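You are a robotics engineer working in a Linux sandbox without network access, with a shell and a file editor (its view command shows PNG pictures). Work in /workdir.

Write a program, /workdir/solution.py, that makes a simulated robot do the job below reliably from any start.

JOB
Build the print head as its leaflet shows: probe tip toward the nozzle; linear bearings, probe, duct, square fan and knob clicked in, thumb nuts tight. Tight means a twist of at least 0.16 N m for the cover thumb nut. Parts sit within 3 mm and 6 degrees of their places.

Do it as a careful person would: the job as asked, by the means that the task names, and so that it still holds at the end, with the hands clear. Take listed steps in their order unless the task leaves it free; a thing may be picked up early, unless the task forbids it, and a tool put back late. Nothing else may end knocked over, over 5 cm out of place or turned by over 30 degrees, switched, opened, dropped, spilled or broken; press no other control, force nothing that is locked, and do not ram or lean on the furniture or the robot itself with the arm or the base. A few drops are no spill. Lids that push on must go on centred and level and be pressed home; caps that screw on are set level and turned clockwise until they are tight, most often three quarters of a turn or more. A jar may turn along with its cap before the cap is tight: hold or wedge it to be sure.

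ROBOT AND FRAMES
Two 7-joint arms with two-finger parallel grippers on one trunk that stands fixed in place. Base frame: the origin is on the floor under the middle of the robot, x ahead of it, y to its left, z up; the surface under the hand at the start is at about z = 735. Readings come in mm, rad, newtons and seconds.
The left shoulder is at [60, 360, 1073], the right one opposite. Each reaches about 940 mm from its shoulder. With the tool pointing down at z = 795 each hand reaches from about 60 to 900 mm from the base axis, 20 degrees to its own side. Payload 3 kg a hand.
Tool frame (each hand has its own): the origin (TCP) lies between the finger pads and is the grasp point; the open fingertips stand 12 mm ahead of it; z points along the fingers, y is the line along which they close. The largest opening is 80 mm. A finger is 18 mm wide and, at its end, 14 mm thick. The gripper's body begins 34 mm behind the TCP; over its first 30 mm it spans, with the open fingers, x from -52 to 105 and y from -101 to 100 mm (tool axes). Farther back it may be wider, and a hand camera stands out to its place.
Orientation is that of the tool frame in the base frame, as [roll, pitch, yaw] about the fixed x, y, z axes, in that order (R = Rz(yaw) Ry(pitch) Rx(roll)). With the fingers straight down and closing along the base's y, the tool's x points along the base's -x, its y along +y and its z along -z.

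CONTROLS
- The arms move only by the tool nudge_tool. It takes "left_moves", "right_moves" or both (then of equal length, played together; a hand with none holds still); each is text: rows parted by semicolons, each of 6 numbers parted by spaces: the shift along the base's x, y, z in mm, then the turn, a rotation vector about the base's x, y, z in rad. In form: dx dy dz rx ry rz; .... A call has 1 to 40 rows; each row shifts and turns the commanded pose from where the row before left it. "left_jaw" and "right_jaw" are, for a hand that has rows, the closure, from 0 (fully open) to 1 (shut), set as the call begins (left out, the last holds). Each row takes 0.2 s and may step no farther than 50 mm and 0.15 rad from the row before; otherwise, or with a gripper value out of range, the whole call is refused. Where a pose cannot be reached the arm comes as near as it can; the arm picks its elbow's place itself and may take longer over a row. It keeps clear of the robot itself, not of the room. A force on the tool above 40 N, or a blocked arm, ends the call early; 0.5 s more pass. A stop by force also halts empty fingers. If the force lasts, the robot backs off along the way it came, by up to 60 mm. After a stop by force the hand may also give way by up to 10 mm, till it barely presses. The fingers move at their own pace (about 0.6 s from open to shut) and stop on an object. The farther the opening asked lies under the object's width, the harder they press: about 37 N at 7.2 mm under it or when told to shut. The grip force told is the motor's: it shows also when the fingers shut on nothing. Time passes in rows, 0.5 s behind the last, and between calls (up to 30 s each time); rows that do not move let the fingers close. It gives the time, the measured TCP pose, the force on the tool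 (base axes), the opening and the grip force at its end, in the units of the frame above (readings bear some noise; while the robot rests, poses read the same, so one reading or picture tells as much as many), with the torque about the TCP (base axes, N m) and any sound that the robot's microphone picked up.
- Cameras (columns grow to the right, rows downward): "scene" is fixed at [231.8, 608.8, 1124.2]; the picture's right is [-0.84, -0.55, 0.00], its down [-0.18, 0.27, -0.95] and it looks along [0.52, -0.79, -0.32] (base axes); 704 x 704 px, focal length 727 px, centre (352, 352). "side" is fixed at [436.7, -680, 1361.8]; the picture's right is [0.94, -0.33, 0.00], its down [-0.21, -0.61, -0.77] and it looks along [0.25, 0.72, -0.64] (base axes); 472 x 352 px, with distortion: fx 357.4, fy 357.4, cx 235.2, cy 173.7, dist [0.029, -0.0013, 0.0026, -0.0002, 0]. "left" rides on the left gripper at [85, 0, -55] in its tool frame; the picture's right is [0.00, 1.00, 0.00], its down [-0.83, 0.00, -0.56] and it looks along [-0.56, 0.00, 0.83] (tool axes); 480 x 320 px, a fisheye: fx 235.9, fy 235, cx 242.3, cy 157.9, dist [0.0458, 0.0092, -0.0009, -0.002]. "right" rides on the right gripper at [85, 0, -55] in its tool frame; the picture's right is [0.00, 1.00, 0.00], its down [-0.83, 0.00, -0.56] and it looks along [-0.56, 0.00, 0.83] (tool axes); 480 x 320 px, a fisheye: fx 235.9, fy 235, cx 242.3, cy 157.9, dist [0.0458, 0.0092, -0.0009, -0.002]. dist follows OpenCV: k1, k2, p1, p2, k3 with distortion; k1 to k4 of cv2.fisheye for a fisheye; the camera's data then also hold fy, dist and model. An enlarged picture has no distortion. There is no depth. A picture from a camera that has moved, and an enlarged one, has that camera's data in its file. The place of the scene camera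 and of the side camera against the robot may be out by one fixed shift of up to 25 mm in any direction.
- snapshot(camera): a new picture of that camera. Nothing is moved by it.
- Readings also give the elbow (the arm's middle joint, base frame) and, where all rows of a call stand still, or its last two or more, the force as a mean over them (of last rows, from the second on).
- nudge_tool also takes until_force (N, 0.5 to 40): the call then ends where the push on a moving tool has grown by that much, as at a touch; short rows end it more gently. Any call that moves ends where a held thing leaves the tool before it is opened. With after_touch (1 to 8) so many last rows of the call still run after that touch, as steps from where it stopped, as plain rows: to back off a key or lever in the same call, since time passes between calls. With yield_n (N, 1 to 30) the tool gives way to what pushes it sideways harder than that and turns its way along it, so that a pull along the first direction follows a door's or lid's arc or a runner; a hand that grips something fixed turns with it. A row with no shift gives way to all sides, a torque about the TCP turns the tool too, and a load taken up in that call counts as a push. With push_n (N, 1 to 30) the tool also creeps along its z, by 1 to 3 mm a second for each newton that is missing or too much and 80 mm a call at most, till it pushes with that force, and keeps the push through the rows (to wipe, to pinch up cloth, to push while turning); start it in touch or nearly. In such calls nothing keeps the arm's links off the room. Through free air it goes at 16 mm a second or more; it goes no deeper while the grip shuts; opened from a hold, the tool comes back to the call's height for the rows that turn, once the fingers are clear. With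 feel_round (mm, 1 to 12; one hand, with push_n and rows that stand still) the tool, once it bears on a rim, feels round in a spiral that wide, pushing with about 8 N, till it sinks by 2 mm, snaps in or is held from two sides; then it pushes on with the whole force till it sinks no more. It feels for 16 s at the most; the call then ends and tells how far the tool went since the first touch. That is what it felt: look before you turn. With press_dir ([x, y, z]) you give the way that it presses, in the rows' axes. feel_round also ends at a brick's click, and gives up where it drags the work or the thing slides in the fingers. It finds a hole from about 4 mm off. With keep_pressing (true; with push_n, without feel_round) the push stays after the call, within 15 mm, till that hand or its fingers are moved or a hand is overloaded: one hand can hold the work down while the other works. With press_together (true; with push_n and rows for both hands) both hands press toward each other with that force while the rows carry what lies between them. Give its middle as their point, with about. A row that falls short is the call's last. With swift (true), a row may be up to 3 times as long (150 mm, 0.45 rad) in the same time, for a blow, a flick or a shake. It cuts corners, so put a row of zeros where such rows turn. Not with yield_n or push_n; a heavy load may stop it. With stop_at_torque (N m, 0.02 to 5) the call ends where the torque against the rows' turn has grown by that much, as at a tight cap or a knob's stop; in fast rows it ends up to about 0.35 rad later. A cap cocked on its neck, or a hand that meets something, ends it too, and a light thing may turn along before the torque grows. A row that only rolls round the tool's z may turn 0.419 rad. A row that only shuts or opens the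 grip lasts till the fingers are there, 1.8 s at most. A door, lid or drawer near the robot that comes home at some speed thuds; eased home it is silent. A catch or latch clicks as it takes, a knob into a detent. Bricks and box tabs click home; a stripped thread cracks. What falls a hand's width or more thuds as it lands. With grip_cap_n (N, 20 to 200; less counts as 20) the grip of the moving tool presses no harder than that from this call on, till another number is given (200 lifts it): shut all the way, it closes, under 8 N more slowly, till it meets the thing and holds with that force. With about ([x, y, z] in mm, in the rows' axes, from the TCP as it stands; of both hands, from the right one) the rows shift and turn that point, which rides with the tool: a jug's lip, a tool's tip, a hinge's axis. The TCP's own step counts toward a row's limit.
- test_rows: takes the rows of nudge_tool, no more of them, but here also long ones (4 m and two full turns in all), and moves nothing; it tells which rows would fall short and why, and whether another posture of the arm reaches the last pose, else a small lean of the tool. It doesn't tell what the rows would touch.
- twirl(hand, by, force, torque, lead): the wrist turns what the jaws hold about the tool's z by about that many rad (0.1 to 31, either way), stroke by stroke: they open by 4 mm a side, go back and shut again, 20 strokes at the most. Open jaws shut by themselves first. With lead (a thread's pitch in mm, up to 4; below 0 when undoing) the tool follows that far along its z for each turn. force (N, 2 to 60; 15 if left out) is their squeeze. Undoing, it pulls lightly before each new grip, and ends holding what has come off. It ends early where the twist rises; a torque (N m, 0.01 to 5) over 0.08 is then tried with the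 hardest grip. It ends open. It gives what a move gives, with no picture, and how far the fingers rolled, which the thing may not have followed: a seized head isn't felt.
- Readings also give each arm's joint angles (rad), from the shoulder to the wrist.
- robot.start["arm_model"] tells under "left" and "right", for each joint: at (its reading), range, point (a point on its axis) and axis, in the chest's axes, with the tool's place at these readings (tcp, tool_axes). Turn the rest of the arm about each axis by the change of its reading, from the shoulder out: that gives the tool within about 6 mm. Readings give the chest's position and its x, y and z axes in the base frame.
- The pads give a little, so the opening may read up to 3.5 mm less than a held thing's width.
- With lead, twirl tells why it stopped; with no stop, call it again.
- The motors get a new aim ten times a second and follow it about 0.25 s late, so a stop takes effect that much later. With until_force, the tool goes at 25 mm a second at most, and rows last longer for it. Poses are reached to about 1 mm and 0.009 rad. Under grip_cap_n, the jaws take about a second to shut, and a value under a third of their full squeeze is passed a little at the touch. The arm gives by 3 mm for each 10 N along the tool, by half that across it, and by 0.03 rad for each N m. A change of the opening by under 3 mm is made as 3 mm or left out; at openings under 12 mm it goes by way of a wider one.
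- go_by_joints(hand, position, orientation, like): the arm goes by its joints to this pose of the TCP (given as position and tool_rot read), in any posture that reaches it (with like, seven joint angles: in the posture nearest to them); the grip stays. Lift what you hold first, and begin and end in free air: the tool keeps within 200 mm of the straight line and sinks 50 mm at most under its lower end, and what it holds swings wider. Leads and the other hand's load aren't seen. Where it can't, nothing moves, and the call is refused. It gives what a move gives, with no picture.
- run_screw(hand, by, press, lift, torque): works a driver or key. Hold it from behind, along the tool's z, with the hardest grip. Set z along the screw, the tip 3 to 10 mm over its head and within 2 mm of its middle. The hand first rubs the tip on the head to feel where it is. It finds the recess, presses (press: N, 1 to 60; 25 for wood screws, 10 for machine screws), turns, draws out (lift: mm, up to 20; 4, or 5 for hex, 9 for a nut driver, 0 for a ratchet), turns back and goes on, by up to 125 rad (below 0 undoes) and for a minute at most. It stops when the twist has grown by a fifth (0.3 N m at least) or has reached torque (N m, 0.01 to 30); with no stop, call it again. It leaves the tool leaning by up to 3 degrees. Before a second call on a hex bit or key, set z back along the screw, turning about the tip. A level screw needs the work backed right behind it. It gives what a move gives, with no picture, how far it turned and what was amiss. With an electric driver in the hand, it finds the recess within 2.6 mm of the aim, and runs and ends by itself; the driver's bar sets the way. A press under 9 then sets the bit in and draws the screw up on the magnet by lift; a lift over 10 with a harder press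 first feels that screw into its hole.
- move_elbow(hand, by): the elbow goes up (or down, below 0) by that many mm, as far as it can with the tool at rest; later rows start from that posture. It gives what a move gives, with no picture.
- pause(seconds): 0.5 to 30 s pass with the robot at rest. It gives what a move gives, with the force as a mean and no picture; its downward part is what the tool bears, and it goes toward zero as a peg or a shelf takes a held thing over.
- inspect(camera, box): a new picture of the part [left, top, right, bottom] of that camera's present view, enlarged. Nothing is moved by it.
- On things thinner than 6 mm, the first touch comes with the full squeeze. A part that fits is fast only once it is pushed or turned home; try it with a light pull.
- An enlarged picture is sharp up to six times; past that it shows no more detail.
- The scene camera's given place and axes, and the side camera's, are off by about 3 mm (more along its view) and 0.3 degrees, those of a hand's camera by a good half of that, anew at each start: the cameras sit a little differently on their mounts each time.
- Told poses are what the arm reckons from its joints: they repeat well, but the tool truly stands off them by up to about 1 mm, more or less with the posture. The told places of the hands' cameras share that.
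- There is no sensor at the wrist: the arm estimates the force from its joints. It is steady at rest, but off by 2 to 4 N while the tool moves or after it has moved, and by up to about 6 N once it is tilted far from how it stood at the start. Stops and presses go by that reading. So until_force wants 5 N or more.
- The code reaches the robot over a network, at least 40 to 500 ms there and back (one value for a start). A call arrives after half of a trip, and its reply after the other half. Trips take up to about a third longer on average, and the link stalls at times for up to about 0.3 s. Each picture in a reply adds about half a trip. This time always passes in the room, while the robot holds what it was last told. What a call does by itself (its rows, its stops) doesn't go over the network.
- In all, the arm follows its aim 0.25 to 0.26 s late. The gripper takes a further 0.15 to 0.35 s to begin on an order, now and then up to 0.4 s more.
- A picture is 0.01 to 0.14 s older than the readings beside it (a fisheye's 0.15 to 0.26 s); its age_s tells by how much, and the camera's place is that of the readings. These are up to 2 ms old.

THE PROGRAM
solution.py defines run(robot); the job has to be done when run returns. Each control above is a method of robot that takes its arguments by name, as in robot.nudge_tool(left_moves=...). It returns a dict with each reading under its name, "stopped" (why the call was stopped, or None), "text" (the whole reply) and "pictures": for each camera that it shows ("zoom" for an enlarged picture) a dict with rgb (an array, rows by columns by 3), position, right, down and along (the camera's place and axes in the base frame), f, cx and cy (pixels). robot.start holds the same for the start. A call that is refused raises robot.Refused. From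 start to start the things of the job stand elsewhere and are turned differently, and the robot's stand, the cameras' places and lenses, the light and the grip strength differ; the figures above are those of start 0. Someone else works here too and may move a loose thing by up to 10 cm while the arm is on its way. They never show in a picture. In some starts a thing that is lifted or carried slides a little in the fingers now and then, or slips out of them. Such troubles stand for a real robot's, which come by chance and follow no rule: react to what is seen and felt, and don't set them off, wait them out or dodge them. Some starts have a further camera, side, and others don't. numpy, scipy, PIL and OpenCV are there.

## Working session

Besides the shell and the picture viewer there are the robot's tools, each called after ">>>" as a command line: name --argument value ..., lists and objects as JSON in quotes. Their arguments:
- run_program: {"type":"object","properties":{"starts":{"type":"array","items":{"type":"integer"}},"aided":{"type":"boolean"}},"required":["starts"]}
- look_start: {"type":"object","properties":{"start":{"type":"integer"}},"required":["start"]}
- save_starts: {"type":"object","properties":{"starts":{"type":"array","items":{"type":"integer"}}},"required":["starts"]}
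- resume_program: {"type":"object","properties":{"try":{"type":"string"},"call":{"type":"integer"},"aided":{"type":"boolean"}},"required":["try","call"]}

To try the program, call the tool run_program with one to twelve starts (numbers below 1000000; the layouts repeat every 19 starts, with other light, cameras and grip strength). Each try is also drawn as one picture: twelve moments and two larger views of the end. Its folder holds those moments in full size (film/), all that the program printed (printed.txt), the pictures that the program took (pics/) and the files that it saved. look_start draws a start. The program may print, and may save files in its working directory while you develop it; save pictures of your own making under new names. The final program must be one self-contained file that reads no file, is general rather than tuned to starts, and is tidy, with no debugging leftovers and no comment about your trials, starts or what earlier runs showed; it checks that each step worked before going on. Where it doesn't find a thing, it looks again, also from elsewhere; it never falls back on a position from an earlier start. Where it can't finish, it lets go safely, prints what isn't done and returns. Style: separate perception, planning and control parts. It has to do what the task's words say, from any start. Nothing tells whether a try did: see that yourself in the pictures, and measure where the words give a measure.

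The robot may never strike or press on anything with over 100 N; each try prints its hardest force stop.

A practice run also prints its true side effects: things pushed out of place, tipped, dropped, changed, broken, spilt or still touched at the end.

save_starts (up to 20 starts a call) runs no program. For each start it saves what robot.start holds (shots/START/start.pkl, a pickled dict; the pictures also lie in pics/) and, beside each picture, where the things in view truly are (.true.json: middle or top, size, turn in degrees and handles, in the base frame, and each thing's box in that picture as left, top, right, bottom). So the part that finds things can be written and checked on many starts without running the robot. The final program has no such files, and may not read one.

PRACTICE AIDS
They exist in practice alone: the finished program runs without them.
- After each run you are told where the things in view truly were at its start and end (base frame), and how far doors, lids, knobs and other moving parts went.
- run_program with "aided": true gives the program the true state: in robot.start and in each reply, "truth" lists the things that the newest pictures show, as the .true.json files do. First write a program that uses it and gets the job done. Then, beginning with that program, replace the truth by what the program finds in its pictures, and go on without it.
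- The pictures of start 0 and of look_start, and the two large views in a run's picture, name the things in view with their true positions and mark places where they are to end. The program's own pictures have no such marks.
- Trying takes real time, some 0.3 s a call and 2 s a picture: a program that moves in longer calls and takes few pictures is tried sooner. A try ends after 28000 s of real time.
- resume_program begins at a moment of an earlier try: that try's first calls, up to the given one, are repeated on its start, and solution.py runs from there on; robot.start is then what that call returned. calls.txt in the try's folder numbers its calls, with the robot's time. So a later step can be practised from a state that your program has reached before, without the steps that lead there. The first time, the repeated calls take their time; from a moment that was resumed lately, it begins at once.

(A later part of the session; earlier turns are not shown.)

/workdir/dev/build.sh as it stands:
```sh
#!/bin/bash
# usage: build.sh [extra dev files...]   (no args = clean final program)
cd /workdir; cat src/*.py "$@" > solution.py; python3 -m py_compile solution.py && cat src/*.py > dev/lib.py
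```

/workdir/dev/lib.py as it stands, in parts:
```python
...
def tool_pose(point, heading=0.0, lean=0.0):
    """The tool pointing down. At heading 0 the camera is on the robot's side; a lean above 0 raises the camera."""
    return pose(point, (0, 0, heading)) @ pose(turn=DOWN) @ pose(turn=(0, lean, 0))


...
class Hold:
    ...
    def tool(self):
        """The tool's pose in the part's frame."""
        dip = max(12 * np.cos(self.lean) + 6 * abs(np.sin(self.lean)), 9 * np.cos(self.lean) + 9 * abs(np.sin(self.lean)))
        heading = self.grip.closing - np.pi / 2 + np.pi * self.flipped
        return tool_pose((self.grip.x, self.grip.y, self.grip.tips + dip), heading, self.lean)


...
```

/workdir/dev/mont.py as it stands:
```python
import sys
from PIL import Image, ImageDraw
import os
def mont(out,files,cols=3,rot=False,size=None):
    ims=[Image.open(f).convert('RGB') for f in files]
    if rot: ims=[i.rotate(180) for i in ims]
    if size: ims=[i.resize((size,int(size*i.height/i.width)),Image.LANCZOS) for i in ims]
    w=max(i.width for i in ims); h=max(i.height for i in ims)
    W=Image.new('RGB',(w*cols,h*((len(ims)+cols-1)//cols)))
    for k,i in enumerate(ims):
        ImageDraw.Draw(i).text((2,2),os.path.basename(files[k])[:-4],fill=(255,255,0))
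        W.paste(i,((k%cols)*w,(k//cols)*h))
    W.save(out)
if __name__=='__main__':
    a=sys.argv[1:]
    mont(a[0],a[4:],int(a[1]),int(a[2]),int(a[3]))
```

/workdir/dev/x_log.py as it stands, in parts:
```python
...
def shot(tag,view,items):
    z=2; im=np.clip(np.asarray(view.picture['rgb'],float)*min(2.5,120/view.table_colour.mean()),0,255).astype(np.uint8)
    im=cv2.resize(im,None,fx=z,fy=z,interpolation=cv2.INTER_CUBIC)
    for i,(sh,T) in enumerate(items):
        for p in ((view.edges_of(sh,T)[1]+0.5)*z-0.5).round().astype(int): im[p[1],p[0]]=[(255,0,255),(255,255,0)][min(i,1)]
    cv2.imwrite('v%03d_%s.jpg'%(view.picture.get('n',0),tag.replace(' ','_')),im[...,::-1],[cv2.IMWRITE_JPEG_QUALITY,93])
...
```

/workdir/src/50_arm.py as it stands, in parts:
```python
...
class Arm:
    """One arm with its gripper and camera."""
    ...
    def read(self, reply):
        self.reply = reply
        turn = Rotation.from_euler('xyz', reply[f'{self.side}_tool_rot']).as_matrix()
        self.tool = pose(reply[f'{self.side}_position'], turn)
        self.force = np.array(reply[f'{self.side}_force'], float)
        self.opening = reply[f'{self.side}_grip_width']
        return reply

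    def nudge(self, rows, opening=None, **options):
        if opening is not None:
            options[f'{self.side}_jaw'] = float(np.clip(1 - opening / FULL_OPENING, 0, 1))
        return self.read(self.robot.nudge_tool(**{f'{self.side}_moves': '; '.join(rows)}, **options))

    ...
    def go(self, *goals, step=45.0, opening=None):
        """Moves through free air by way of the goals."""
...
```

```bash
cd /workdir/runs/010_start4; sed 's/: the force on the tool changed.*tool got//' printed.txt | head -22; sed 's/: the force on the tool changed.*tool got//' calls2.txt | sed -n '24,40p;76,94p;113,117p' | cut -c1-260; ls *.jpg | tr '\n' ' '; wc -l ../../solution.py; python3 ../../dev/mont.py ../../pics/o1.png 3 0 640 v*probe_{open,hand,after}.jpg v0[89]*bearing_{car,hand}.jpg v*duct_hand.jpg
```

```text
== probe left True 0.0 call 19
 seen 0.88 2nd [ 0.43  0.12 -0.95] [ 0.  -0.  -0.1] scores 0.96 0.90
 touched False miss [ 0.14  0.26 -0.25] [ 0.2 -0.2  0.3] width 11.3 of 12
 car [ 0.31 -0.23 -1.57] [-0.2  0.2 -0.4] | [-0.22 -1.42  0.32] [ 0.  -0.1  0.4] | [-0.17 -0.83  0.02] [ 0.2 -0.   0.1] 0.83
 hand [ 0.18 -0.95 -0.23] [ 0.1 -0.4 -0.7] | free [ 0.55 -0.97 -0.49] [ 0.1 -0.2 -0.7] 0.83 0.81 w 11.3
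  hover at [ 0.15 -0.07 10.74] [ 0.1  0.2 -0.3] F [-0.3 -2.9 -0.7] None {}
  down at [-0.36  0.33 -0.76] [ 0.1  0.2 -0.2] F [-0.7 -0.3  0.9] stopped in row 10 (left hand) {}
  press at [ 0.96  0.29 -7.  ] [ 0.  -0.2 -0.2] F [ 2.  -2.2  0.2] stopped in row 14 (left hand) {}
 after: car [-0.07  1.04  0.11] [ 0.  -0.  -0.5] part [-1.07  0.22 -0.47] [-1.9 -1.2  2.8] 0.23
 truth [-0.22 -5.67  0.05] [0. 0. 0.]
== bearing left False 0.0 call 42
 seen 0.91 2nd [-0.02 -0.34 -1.79] [ 0.  -0.   0.5] scores 0.94 0.56
 touched False miss [ 0.23 -0.41  0.5 ] [-0.  -0.   0.3] width 23.2 of 24
 car [-0.11  0.29 -0.43] [ 0.1  0.  -0. ] | [-0.38  0.22 -0.38] [ 0.1 -0.1 -0.1] | [-0.02  0.12 -0.  ] [-0.1  0.   0.1] 0.86
 hand [ 0.35 -0.28 -0.66] [0.  1.9 0. ] | free [ 0.62 -0.28 -0.73] [0.  0.9 0. ] 1.00 1.00 w 23.2
  hover at [-0.22 -0.02  8.31] [ 0.  -0.  -0.2] F [-2.4 -1.2  0.9] None {}
  down at [-0.72 -0.15  4.32] [ 0.  -0.  -0.2] F [ 0.1 -1.9  0.6] stopped in row 6 (left hand) {}
  press at [-0.69 -0.65  1.42] [ 0.  -0.  -0.2] F [-1.5 -2.8  4.2] stopped in row 17 (left hand) {}
 after: car [0.12 0.63 0.5 ] [ 0.  -0.  -0.1] part [ 1.38  0.38 -1.14] [-0.4  1.2  0.6] 0.98
 truth [-0.59  1.47 -0.45] [  -0.   -0. -180.]
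== bearing right False 0.0 call 69
 seen 0.92 2nd [-0.01 -0.03 -0.1 ] [-0. -0.  0.] scores 0.93 0.98
24 inspect left
25 t52 nudge_tool {'left_moves': 5, 'until_force': 8} [322.1, -78.3, 747.1] F [-0.4, -1.4, 1.2] M [0.06, -0.14, 0.01] w 25.7 0.0 | 
26 t53 nudge_tool {'left_moves': 1} [322.1, -77.3, 747.7] F [-0.7, -2.8, 0.3] M [0.21, -0.15, -0.05] w 25.7 0.2 | 
27 inspect left
28 t54 nudge_tool {'left_moves': 1, 'left_jaw': 1.0} [322.0, -77.3, 747.8] F [-0.7, -2.9, 0.5] M [0.2, -0.15, -0.05] w 11.3 27.1 | 
29 t56 nudge_tool {'left_moves': 2} [321.6, -77.3, 772.8] F [-2.8, -2.3, 0.5] M [0.18, -0.36, -0.07] w 11.3 26.9 | 
30 t58 nudge_tool {'left_moves': 6} [433.4, 50.2, 827.8] F [0.2, -2.3, -1.7] M [0.14, -0.08, -0.1] w 11.3 26.7 | 
31 inspect left
32 t60 nudge_tool {'left_moves': 3} [432.8, 49.5, 775.1] F [-1.2, -2.2, 0.8] M [0.16, -0.23, -0.02] w 11.3 26.8 | 
33 inspect left
34 inspect left
35 t62 nudge_tool {'left_moves': 1} [431.9, 49.7, 774.3] F [-1.3, -1.7, 1.6] M [0.13, -0.24, 0.02] w 11.3 27.1 | 
36 t63 nudge_tool {'left_moves': 1} [431.6, 50.4, 773.3] F [-0.3, -2.9, -0.7] M [0.4, -0.08, 0.05] w 11.3 27.1 | 
37 t66 nudge_tool {'left_moves': 11, 'until_force': 7} [432.0, 50.9, 761.8] F [-0.7, -0.3, 0.9] M [0.06, -0.27, -0.01] w 11.3 27.0 | stopped in row 10 (left hand)
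38 t70 nudge_tool {'left_moves': 17, 'until_force': 15} [431.9, 49.7, 755.6] F [2.0, -2.2, 0.2] M [0.13, 0.19, -0.11] w 11.2 27.0 | stopped in row 14 (left hand)
39 t71 nudge_tool {'left_moves': 1, 'left_jaw': 0.8} [431.5, 50.7, 755.3] F [0.8, -3.1, 0.2] M [0.18, 0.04, -0.05] w 16.2 0.1 | 
40 t72 nudge_tool {'left_moves': 4} [431.0, 51.4, 803.6] F [-1.4, -1.4, -2.2] M [0.22, -0.25, -0.06] w 16.2 0.0 | 
76 t127 nudge_tool {'right_moves': 5, 'until_force': 8} [304.6, 29.9, 753.4] F [0.0, 0.7, 2.8] M [-0.1, -0.01, 0.15] w 38.2 0.0 | 
77 t128 nudge_tool {'right_moves': 1} [304.4, 29.8, 753.6] F [0.2, 0.6, 2.8] M [-0.04, 0.07, 0.14] w 38.2 0.2 | 
78 t129 nudge_tool {'right_moves': 1} [304.4, 29.8, 753.5] F [0.5, 0.7, 0.6] M [-0.08, 0.12, 0.04] w 38.2 0.2 | 
79 inspect right
80 t131 nudge_tool {'right_moves': 1, 'right_jaw': 1.0} [304.5, 29.6, 754.8] F [0.3, 0.3, 2.1] M [-0.02, 0.09, -0.05] w 23.2 27.4 | 
81 t132 nudge_tool {'right_moves': 2} [304.4, 28.9, 779.2] F [0.4, 0.5, 0.7] M [-0.16, 0.05, -0.02] w 23.2 27.1 | 
82 t134 nudge_tool {'right_moves': 8} [547.3, -31.1, 832.2] F [0.6, 0.1, 2.3] M [0.0, 0.07, 0.0] w 23.2 27.3 | 
83 inspect right
84 t136 nudge_tool {'right_moves': 3} [550.1, -32.4, 772.8] F [0.8, 0.9, 3.6] M [-0.25, 0.27, -0.03] w 23.2 27.2 | 
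85 inspect right
86 inspect right
87 t139 nudge_tool {'right_moves': 1} [550.8, -32.6, 771.9] F [0.4, 0.5, 2.4] M [-0.1, 0.01, -0.13] w 23.2 26.8 | 
88 t140 nudge_tool {'right_moves': 1} [549.8, -33.6, 770.3] F [0.2, 0.6, 3.1] M [-0.07, 0.1, -0.06] w 23.2 26.7 | 
89 t141 nudge_tool {'right_moves': 1} [550.3, -32.9, 770.2] F [-0.2, 0.8, 1.5] M [-0.07, 0.06, -0.05] w 23.2 26.9 | 
90 t142 nudge_tool {'right_moves': 1} [549.5, -32.7, 770.6] F [-0.4, -0.2, 2.5] M [-0.08, 0.22, 0.05] w 23.2 27.3 | 
91 t143 nudge_tool {'right_moves': 1} [550.1, -32.9, 770.5] F [-1.8, 0.6, 2.1] M [-0.21, -0.07, -0.11] w 23.2 27.1 | 
92 t146 nudge_tool {'right_moves': 9, 'until_force': 7} [550.3, -32.2, 761.2] F [0.7, 1.4, 2.4] M [-0.2, 0.11, -0.03] w 23.2 27.3 | stopped in row 9 (right hand)
93 t150 nudge_tool {'right_moves': 17, 'until_force': 29} [551.1, -32.7, 760.5] F [0.0, -0.6, 4.9] M [-0.11, 0.28, 0.07] w 23.2 27.3 | heard: snap stopped in row 16 (right hand)
94 t151 nudge_tool {'right_moves': 1, 'right_jaw': 0.65} [549.6, -33.0, 760.5] F [-0.6, 0.6, 2.4] M [-0.12, 0.04, 0.04] w 28.2 0.1 | 
113 t175 nudge_tool {'right_moves': 11, 'until_force': 7} [424.9, -13.8, 765.6] F [1.3, -0.5, 0.7] M [0.0, 0.21, 0.09] w 37.6 27.5 | stopped in row 6 (right hand)
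114 t176 nudge_tool {'right_moves': 1, 'right_jaw': 0.475} [424.9, -13.8, 765.6] F [1.0, 0.4, 1.7] M [-0.08, 0.18, 0.02] w 41.6 0.0 | 
115 t178 nudge_tool {'right_moves': 4} [424.5, -14.4, 813.1] F [0.6, 0.2, 2.7] M [-0.08, 0.08, -0.08] w 41.6 0.1 | 
116 t180 nudge_tool {'right_moves': 1, 'right_jaw': 0.0} [424.6, -14.3, 813.3] F [0.4, 0.1, 2.8] M [-0.08, 0.09, -0.07] w 79.6 0.0 | 
117 inspect right
v021_probe_high.jpg v024_probe_low.jpg v027_probe_open.jpg v033_probe_car.jpg v034_probe_hand.jpg v042_probe_after.jpg v044_bearing_high.jpg v047_bearing_low.jpg v051_bearing_open.jpg v057_bearing_car.jpg v058_bearing_hand.jpg v069_bearing_after.jpg v072_bearing_high.jpg v075_bearing_low.jpg v079_bearing_open.jpg v085_bearing_car.jpg v086_bearing_hand.jpg v097_bearing_after.jpg v099_duct_high.jpg v102_duct_low.jpg v104_duct_open.jpg v110_duct_car.jpg v111_duct_hand.jpg v117_duct_after.jpg 1195 ../../solution.py
```

View /workdir/pics/o1.png

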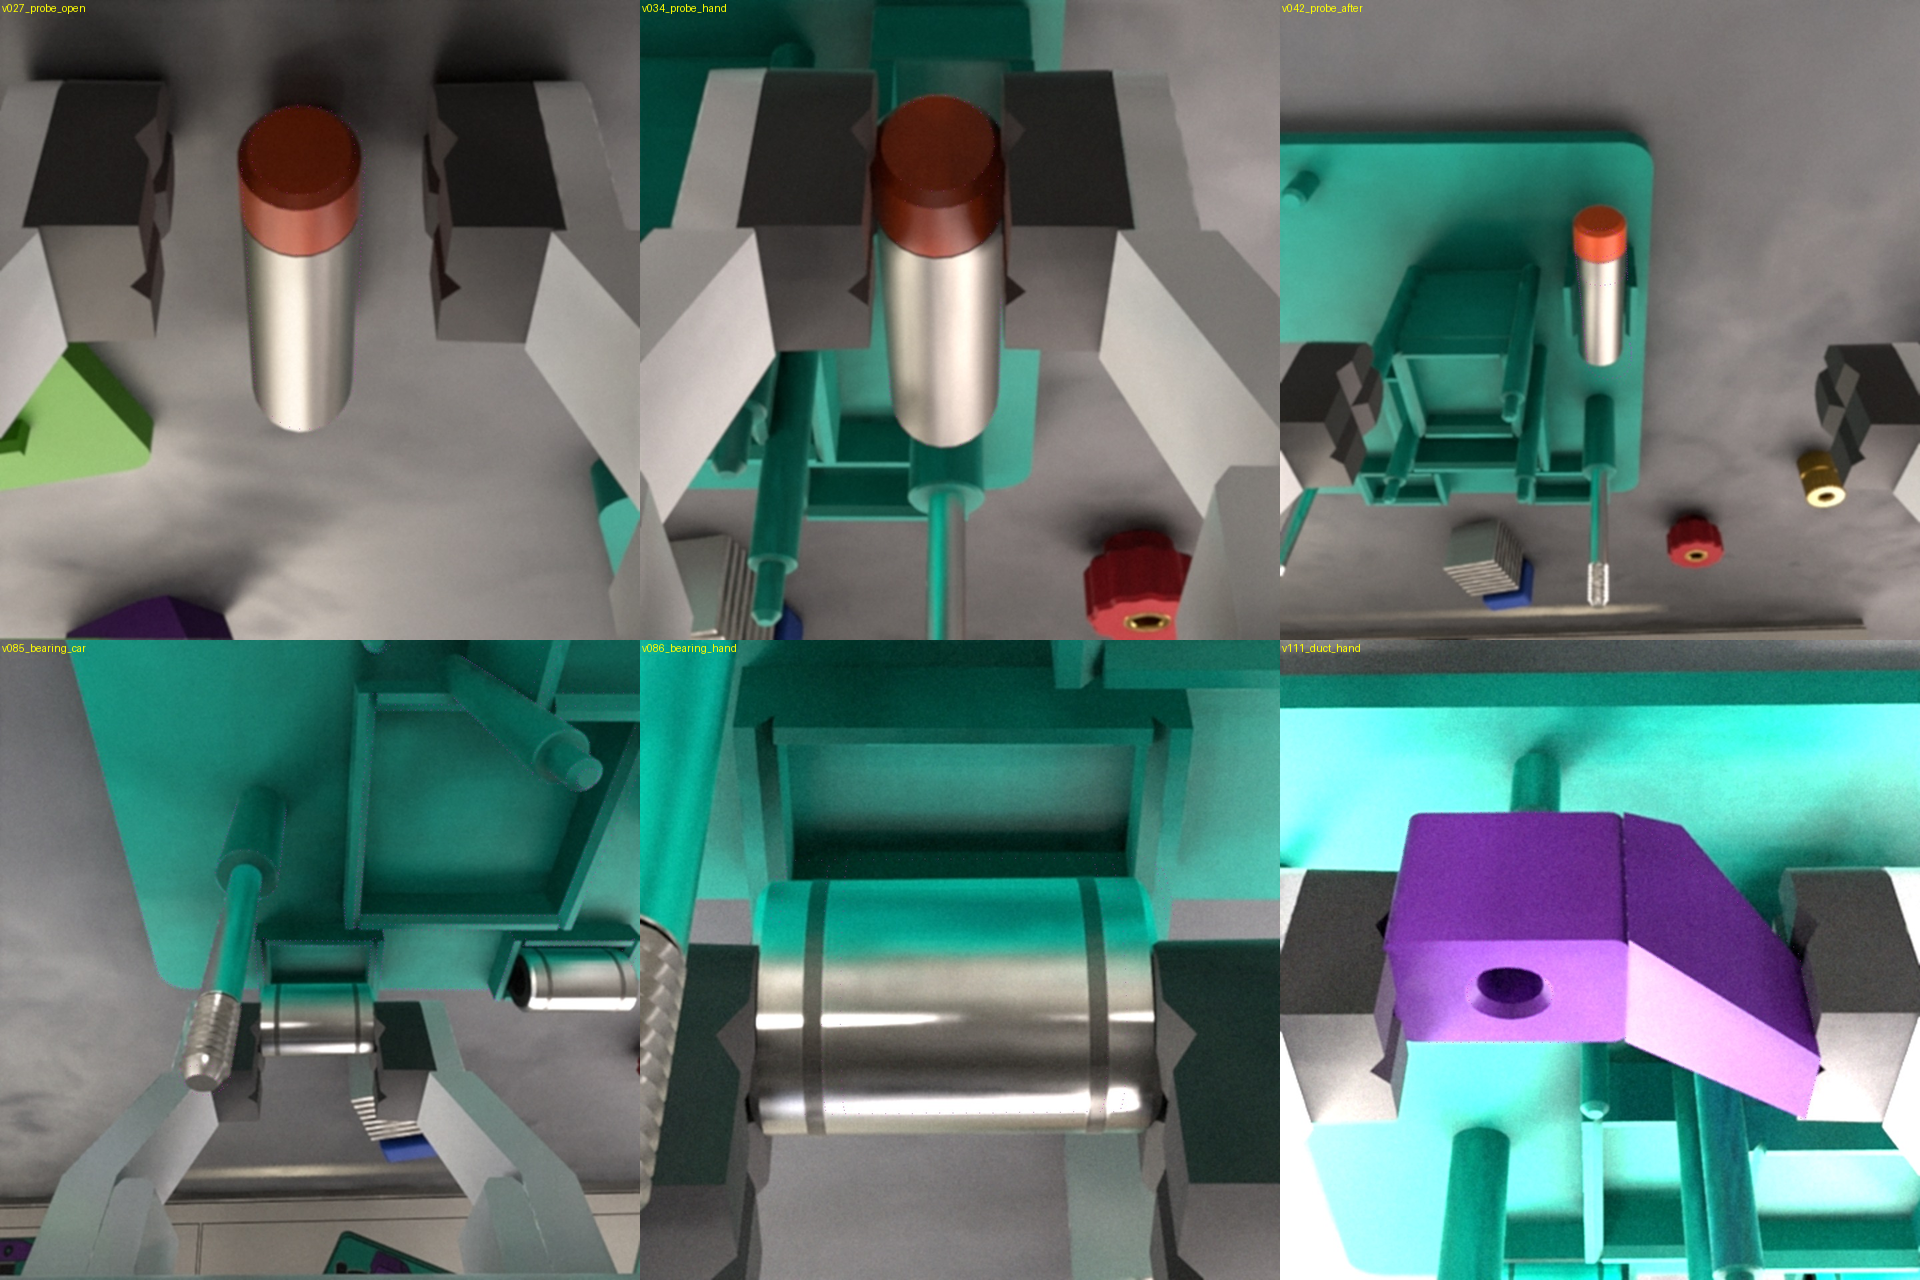

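```bash
cd /workdir
sed -i 's/for p in ((view.edges_of(sh,T)\[1\]+0.5)\*z-0.5).round().astype(int): im\[p\[1\],p\[0\]\]=/for p in ((view.edges_of(sh,T)[1]+0.5)*z-0.5).round().astype(int): im[p[1]-1:p[1]+2,p[0]-1:p[0]+2]=/' dev/x_log.py
cat > dev/x_move.py <<'EOF'
def run(robot):
    a=Arm(robot,'left'); b=Arm(robot,'right'); b.go(b.rest)
    a.go(tool_pose((500,100,830),0.4)); T0=a.tool.copy(); cmd=np.zeros(3)
    def mv(*rows,**k):
        nonlocal cmd
        cmd=cmd+np.sum(rows,0); a.nudge(['%g %g %g 0 0 0'%tuple(r) for r in rows],**k)
        return '(%s)'%' '.join('%.1f'%v for v in a.tool[:3,3]-T0[:3,3]-cmd)
    Z=(0,0,0)
    print('goal miss',T0[:3,3]-(500,100,830))
    print('stand',*[mv(Z) for i in range(5)])
    print('stand5',*[mv(Z,Z,Z,Z,Z) for i in range(3)])
    for n,d in (('+x',(.3,0,0)),('-x',(-.3,0,0)),('+y',(0,.3,0)),('-y',(0,-.3,0)),('-z',(0,0,-.3))): print(n,*[mv(d) for i in range(8)])
    print('updown10',*[mv((0,0,10),(0,0,-10)) for i in range(6)])
    print('up,down10',*[mv((0,0,10))+mv((0,0,-10)) for i in range(5)])
    print('updown3 slow',*[mv((0,0,3),Z,(0,0,-1),(0,0,-1),(0,0,-1)) for i in range(6)])
    print('down2',*[mv((0,0,-2)) for i in range(6)]); mv((0,0,22))
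    print('down2 uf',*[mv((0,0,-1),(0,0,-1),until_force=8) for i in range(8)])
    print('jaw',*[mv(Z,opening=o) for o in (40,30,80,20,24)])
    print('pause',[ (a.read(robot.pause(seconds=2)),(a.tool[:3,3]-T0[:3,3]-cmd).round(1))[1] for i in range(3)])
    print('far',*[mv((40,0,0),(-40,0,0))+mv((0,40,0),(0,-40,0)) for i in range(4)])
    print(a.reply['text'])
EOF
dev/build.sh dev/x_move.py
```

```text
(no output)
```

>>> run_program --starts '[4]' --aided true

```text
start 4: the program ran to its end; ended at 128 s after 103 calls; force stops 0; side effects: none; picture: runs/011_start4/film.png
truly, at the start (base frame, mm): head carriage middle [484.0, -4.0, 767.0], turned -93.0 degrees; extruder motor middle [507.0, 171.0, 763.0], turned 69.0 degrees; extruder body middle [516.0, 261.0, 744.0], turned 164.0 degrees; drive gear middle [561.0, 123.0, 742.0], turned 178.0 degrees; idler wheel middle [354.0, 19.0, 740.0], turned 5.0 degrees; extruder cover middle [378.0, 221.0, 738.0], turned -46.0 degrees; hot end middle [622.0, -9.0, 743.0], turned 104.0 degrees; round blower middle [583.0, -195.0, 742.0], turned 97.0 degrees; cover thumb nut middle [607.0, 188.0, 741.0], turned 125.0 degrees; cover thumb nut middle [603.0, 77.0, 741.0], turned 120.0 degrees; feed knob middle [362.0, -314.0, 740.0], turned 47.0 degrees; square fan middle [504.0, -288.0, 740.0], turned 157.0 degrees; air duct middle [444.0, -146.0, 746.0], turned -62.0 degrees; bed probe middle [341.0, -84.0, 741.0], turned -109.0 degrees; linear bearing middle [298.0, -254.0, 742.0], turned -5.0 degrees; linear bearing middle [303.0, 30.0, 742.0], turned -54.0 degrees
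truly, at the end (base frame, mm): head carriage middle [484.0, -4.0, 767.0], turned -93.0 degrees; extruder motor middle [424.0, 141.0, 763.0], turned 70.0 degrees; extruder body middle [516.0, 261.0, 744.0], turned 164.0 degrees; drive gear middle [561.0, 123.0, 742.0], turned 178.0 degrees; idler wheel middle [354.0, 19.0, 740.0], turned 5.0 degrees; extruder cover middle [378.0, 221.0, 738.0], turned -46.0 degrees; hot end middle [622.0, -9.0, 743.0], turned 104.0 degrees; round blower middle [583.0, -195.0, 742.0], turned 97.0 degrees; cover thumb nut middle [607.0, 188.0, 741.0], turned 125.0 degrees; cover thumb nut middle [603.0, 77.0, 741.0], turned 120.0 degrees; feed knob middle [362.0, -314.0, 740.0], turned 47.0 degrees; square fan middle [504.0, -288.0, 740.0], turned 157.0 degrees; air duct middle [444.0, -146.0, 746.0], turned -62.0 degrees; bed probe middle [341.0, -84.0, 741.0], turned -109.0 degrees; linear bearing middle [298.0, -254.0, 742.0], turned -5.0 degrees; linear bearing middle [303.0, 30.0, 742.0], turned -54.0 degrees
goal miss [-0.4 -0.3 -0.1]
stand (-0.1 0.0 0.1) (-0.1 0.1 0.1) (-0.1 0.1 0.1) (-0.1 0.1 0.1) (-0.1 0.1 0.1)
stand5 (-0.1 0.1 0.1) (-0.1 0.1 0.1) (-0.1 0.1 0.1)
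+x (-0.4 0.0 0.1) (0.5 -0.4 0.2) (0.3 -0.4 0.2) (-0.0 -0.4 0.2) (-0.1 0.4 0.1) (0.5 0.0 0.2) (0.2 0.1 0.2) (-0.1 0.1 0.2)
-x (0.2 0.1 0.2) (0.5 0.1 0.2) (0.8 0.1 0.2) (0.4 0.6 0.2) (0.2 -0.4 0.3) (0.6 -0.2 0.3) (0.9 -0.3 0.3) (0.1 0.1 0.3)
+y (0.1 -0.2 0.2) (0.1 -0.5 0.2) (0.6 0.3 0.2) (0.5 -0.1 0.2) (0.5 -0.4 0.2) (0.1 0.7 0.4) (0.1 -0.6 0.2) (0.6 -0.0 0.1)
-y (0.5 0.2 0.1) (0.1 -0.2 0.3) (0.2 0.2 0.2) (0.1 0.4 0.2) (-0.4 -0.3 0.2) (-0.3 0.1 0.1) (0.6 0.1 0.0) (0.6 0.4 0.1)
-z (0.6 0.4 0.3) (0.6 0.4 0.7) (0.7 0.4 0.0) (0.7 0.4 0.4) (0.7 0.4 0.7) (0.5 0.2 -0.1) (0.6 0.2 0.3) (0.6 0.2 0.6)
updown10 (0.5 0.1 -0.2) (-0.1 0.2 0.3) (0.1 0.1 0.2) (0.1 -0.1 0.1) (0.1 -0.2 0.0) (0.2 -0.2 0.4)
up,down10 (0.2 -0.1 -0.3)(0.3 -0.1 0.2) (0.1 -0.1 0.4)(0.3 -0.1 0.1) (0.2 -0.1 -0.2)(0.3 -0.2 0.2) (0.4 0.1 0.1)(0.3 0.2 0.1) (0.3 -0.1 0.0)(0.0 0.2 -0.1)
updown3 slow (-0.1 0.2 0.3) (-0.1 0.3 0.4) (0.0 0.2 0.4) (-0.1 0.2 0.3) (-0.1 0.2 0.3) (-0.2 0.1 0.3)
down2 (0.0 0.0 0.3) (0.0 0.0 0.1) (-0.1 0.3 0.2) (0.1 0.1 0.1) (0.0 -0.1 0.3) (-0.1 0.0 0.4)
down2 uf (0.2 0.0 0.4) (0.0 0.2 0.0) (0.1 0.0 -0.1) (0.1 0.0 0.6) (0.1 0.1 0.3) (0.0 0.1 0.0) (0.1 0.1 -0.3) (0.2 0.3 0.6)
jaw (0.1 0.3 0.5) (0.1 0.3 0.5) (0.1 0.3 0.5) (0.1 0.3 0.5) (0.1 0.3 0.5)
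pause [array([0.1, 0.3, 0.5]), array([0.1, 0.3, 0.5]), array([0.1, 0.3, 0.5])]
far (0.2 0.4 0.5)(0.6 0.8 0.2) (0.1 0.0 0.6)(0.5 -0.7 0.4) (0.6 -0.2 0.6)(0.3 0.4 0.3) (-0.1 0.2 -0.3)(-0.3 0.4 -0.2)
time_s: 127.9
left_position: [499.3, 100.1, 821.3]
left_tool_rot: [3.14, 0.003, -2.745]
left_force: [-1.1, -1.1, -0.1]
left_moment: [0.11, -0.29, -0.07]
left_grip_width: 24.4
left_gripper_force: 0.2
left_joint angles: [0.433, 0.351, 0.093, 2.356, -0.082, 0.436, 0.99]
left_elbow: [226.1, 275.2, 1341.0]
right_position: [349.8, -570.7, 1043.3]
right_tool_rot: [-3.142, 0.0, 2.038]
right_force: [-1.2, 1.1, 0.9]
right_moment: [-0.06, -0.03, 0.02]
right_grip_width: 80.0
right_gripper_force: 0.1
right_joint angles: [-0.367, -0.581, -0.253, 2.691, -0.162, 1.021, 0.607]
right_elbow: [-47.0, -341.0, 1381.0]
left joints allow a turn about the tool's z of: [5.236, -1.92]
chest position: [-0.2, -0.1, 1073.1]
chest axes: [[1.0, -0.0001, 0.0], [0.0001, 1.0, 0.0], [0.0, 0.0, 1.0]]
```

```bash
cd /workdir; head -9 runs/011_start4/printed.txt
```

```text
goal miss [-0.4 -0.3 -0.1]
stand (-0.1 0.0 0.1) (-0.1 0.1 0.1) (-0.1 0.1 0.1) (-0.1 0.1 0.1) (-0.1 0.1 0.1)
stand5 (-0.1 0.1 0.1) (-0.1 0.1 0.1) (-0.1 0.1 0.1)
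+x (-0.4 0.0 0.1) (0.5 -0.4 0.2) (0.3 -0.4 0.2) (-0.0 -0.4 0.2) (-0.1 0.4 0.1) (0.5 0.0 0.2) (0.2 0.1 0.2) (-0.1 0.1 0.2)
-x (0.2 0.1 0.2) (0.5 0.1 0.2) (0.8 0.1 0.2) (0.4 0.6 0.2) (0.2 -0.4 0.3) (0.6 -0.2 0.3) (0.9 -0.3 0.3) (0.1 0.1 0.3)
+y (0.1 -0.2 0.2) (0.1 -0.5 0.2) (0.6 0.3 0.2) (0.5 -0.1 0.2) (0.5 -0.4 0.2) (0.1 0.7 0.4) (0.1 -0.6 0.2) (0.6 -0.0 0.1)
-y (0.5 0.2 0.1) (0.1 -0.2 0.3) (0.2 0.2 0.2) (0.1 0.4 0.2) (-0.4 -0.3 0.2) (-0.3 0.1 0.1) (0.6 0.1 0.0) (0.6 0.4 0.1)
-z (0.6 0.4 0.3) (0.6 0.4 0.7) (0.7 0.4 0.0) (0.7 0.4 0.4) (0.7 0.4 0.7) (0.5 0.2 -0.1) (0.6 0.2 0.3) (0.6 0.2 0.6)
updown10 (0.5 0.1 -0.2) (-0.1 0.2 0.3) (0.1 0.1 0.2) (0.1 -0.1 0.1) (0.1 -0.2 0.0) (0.2 -0.2 0.4)
```

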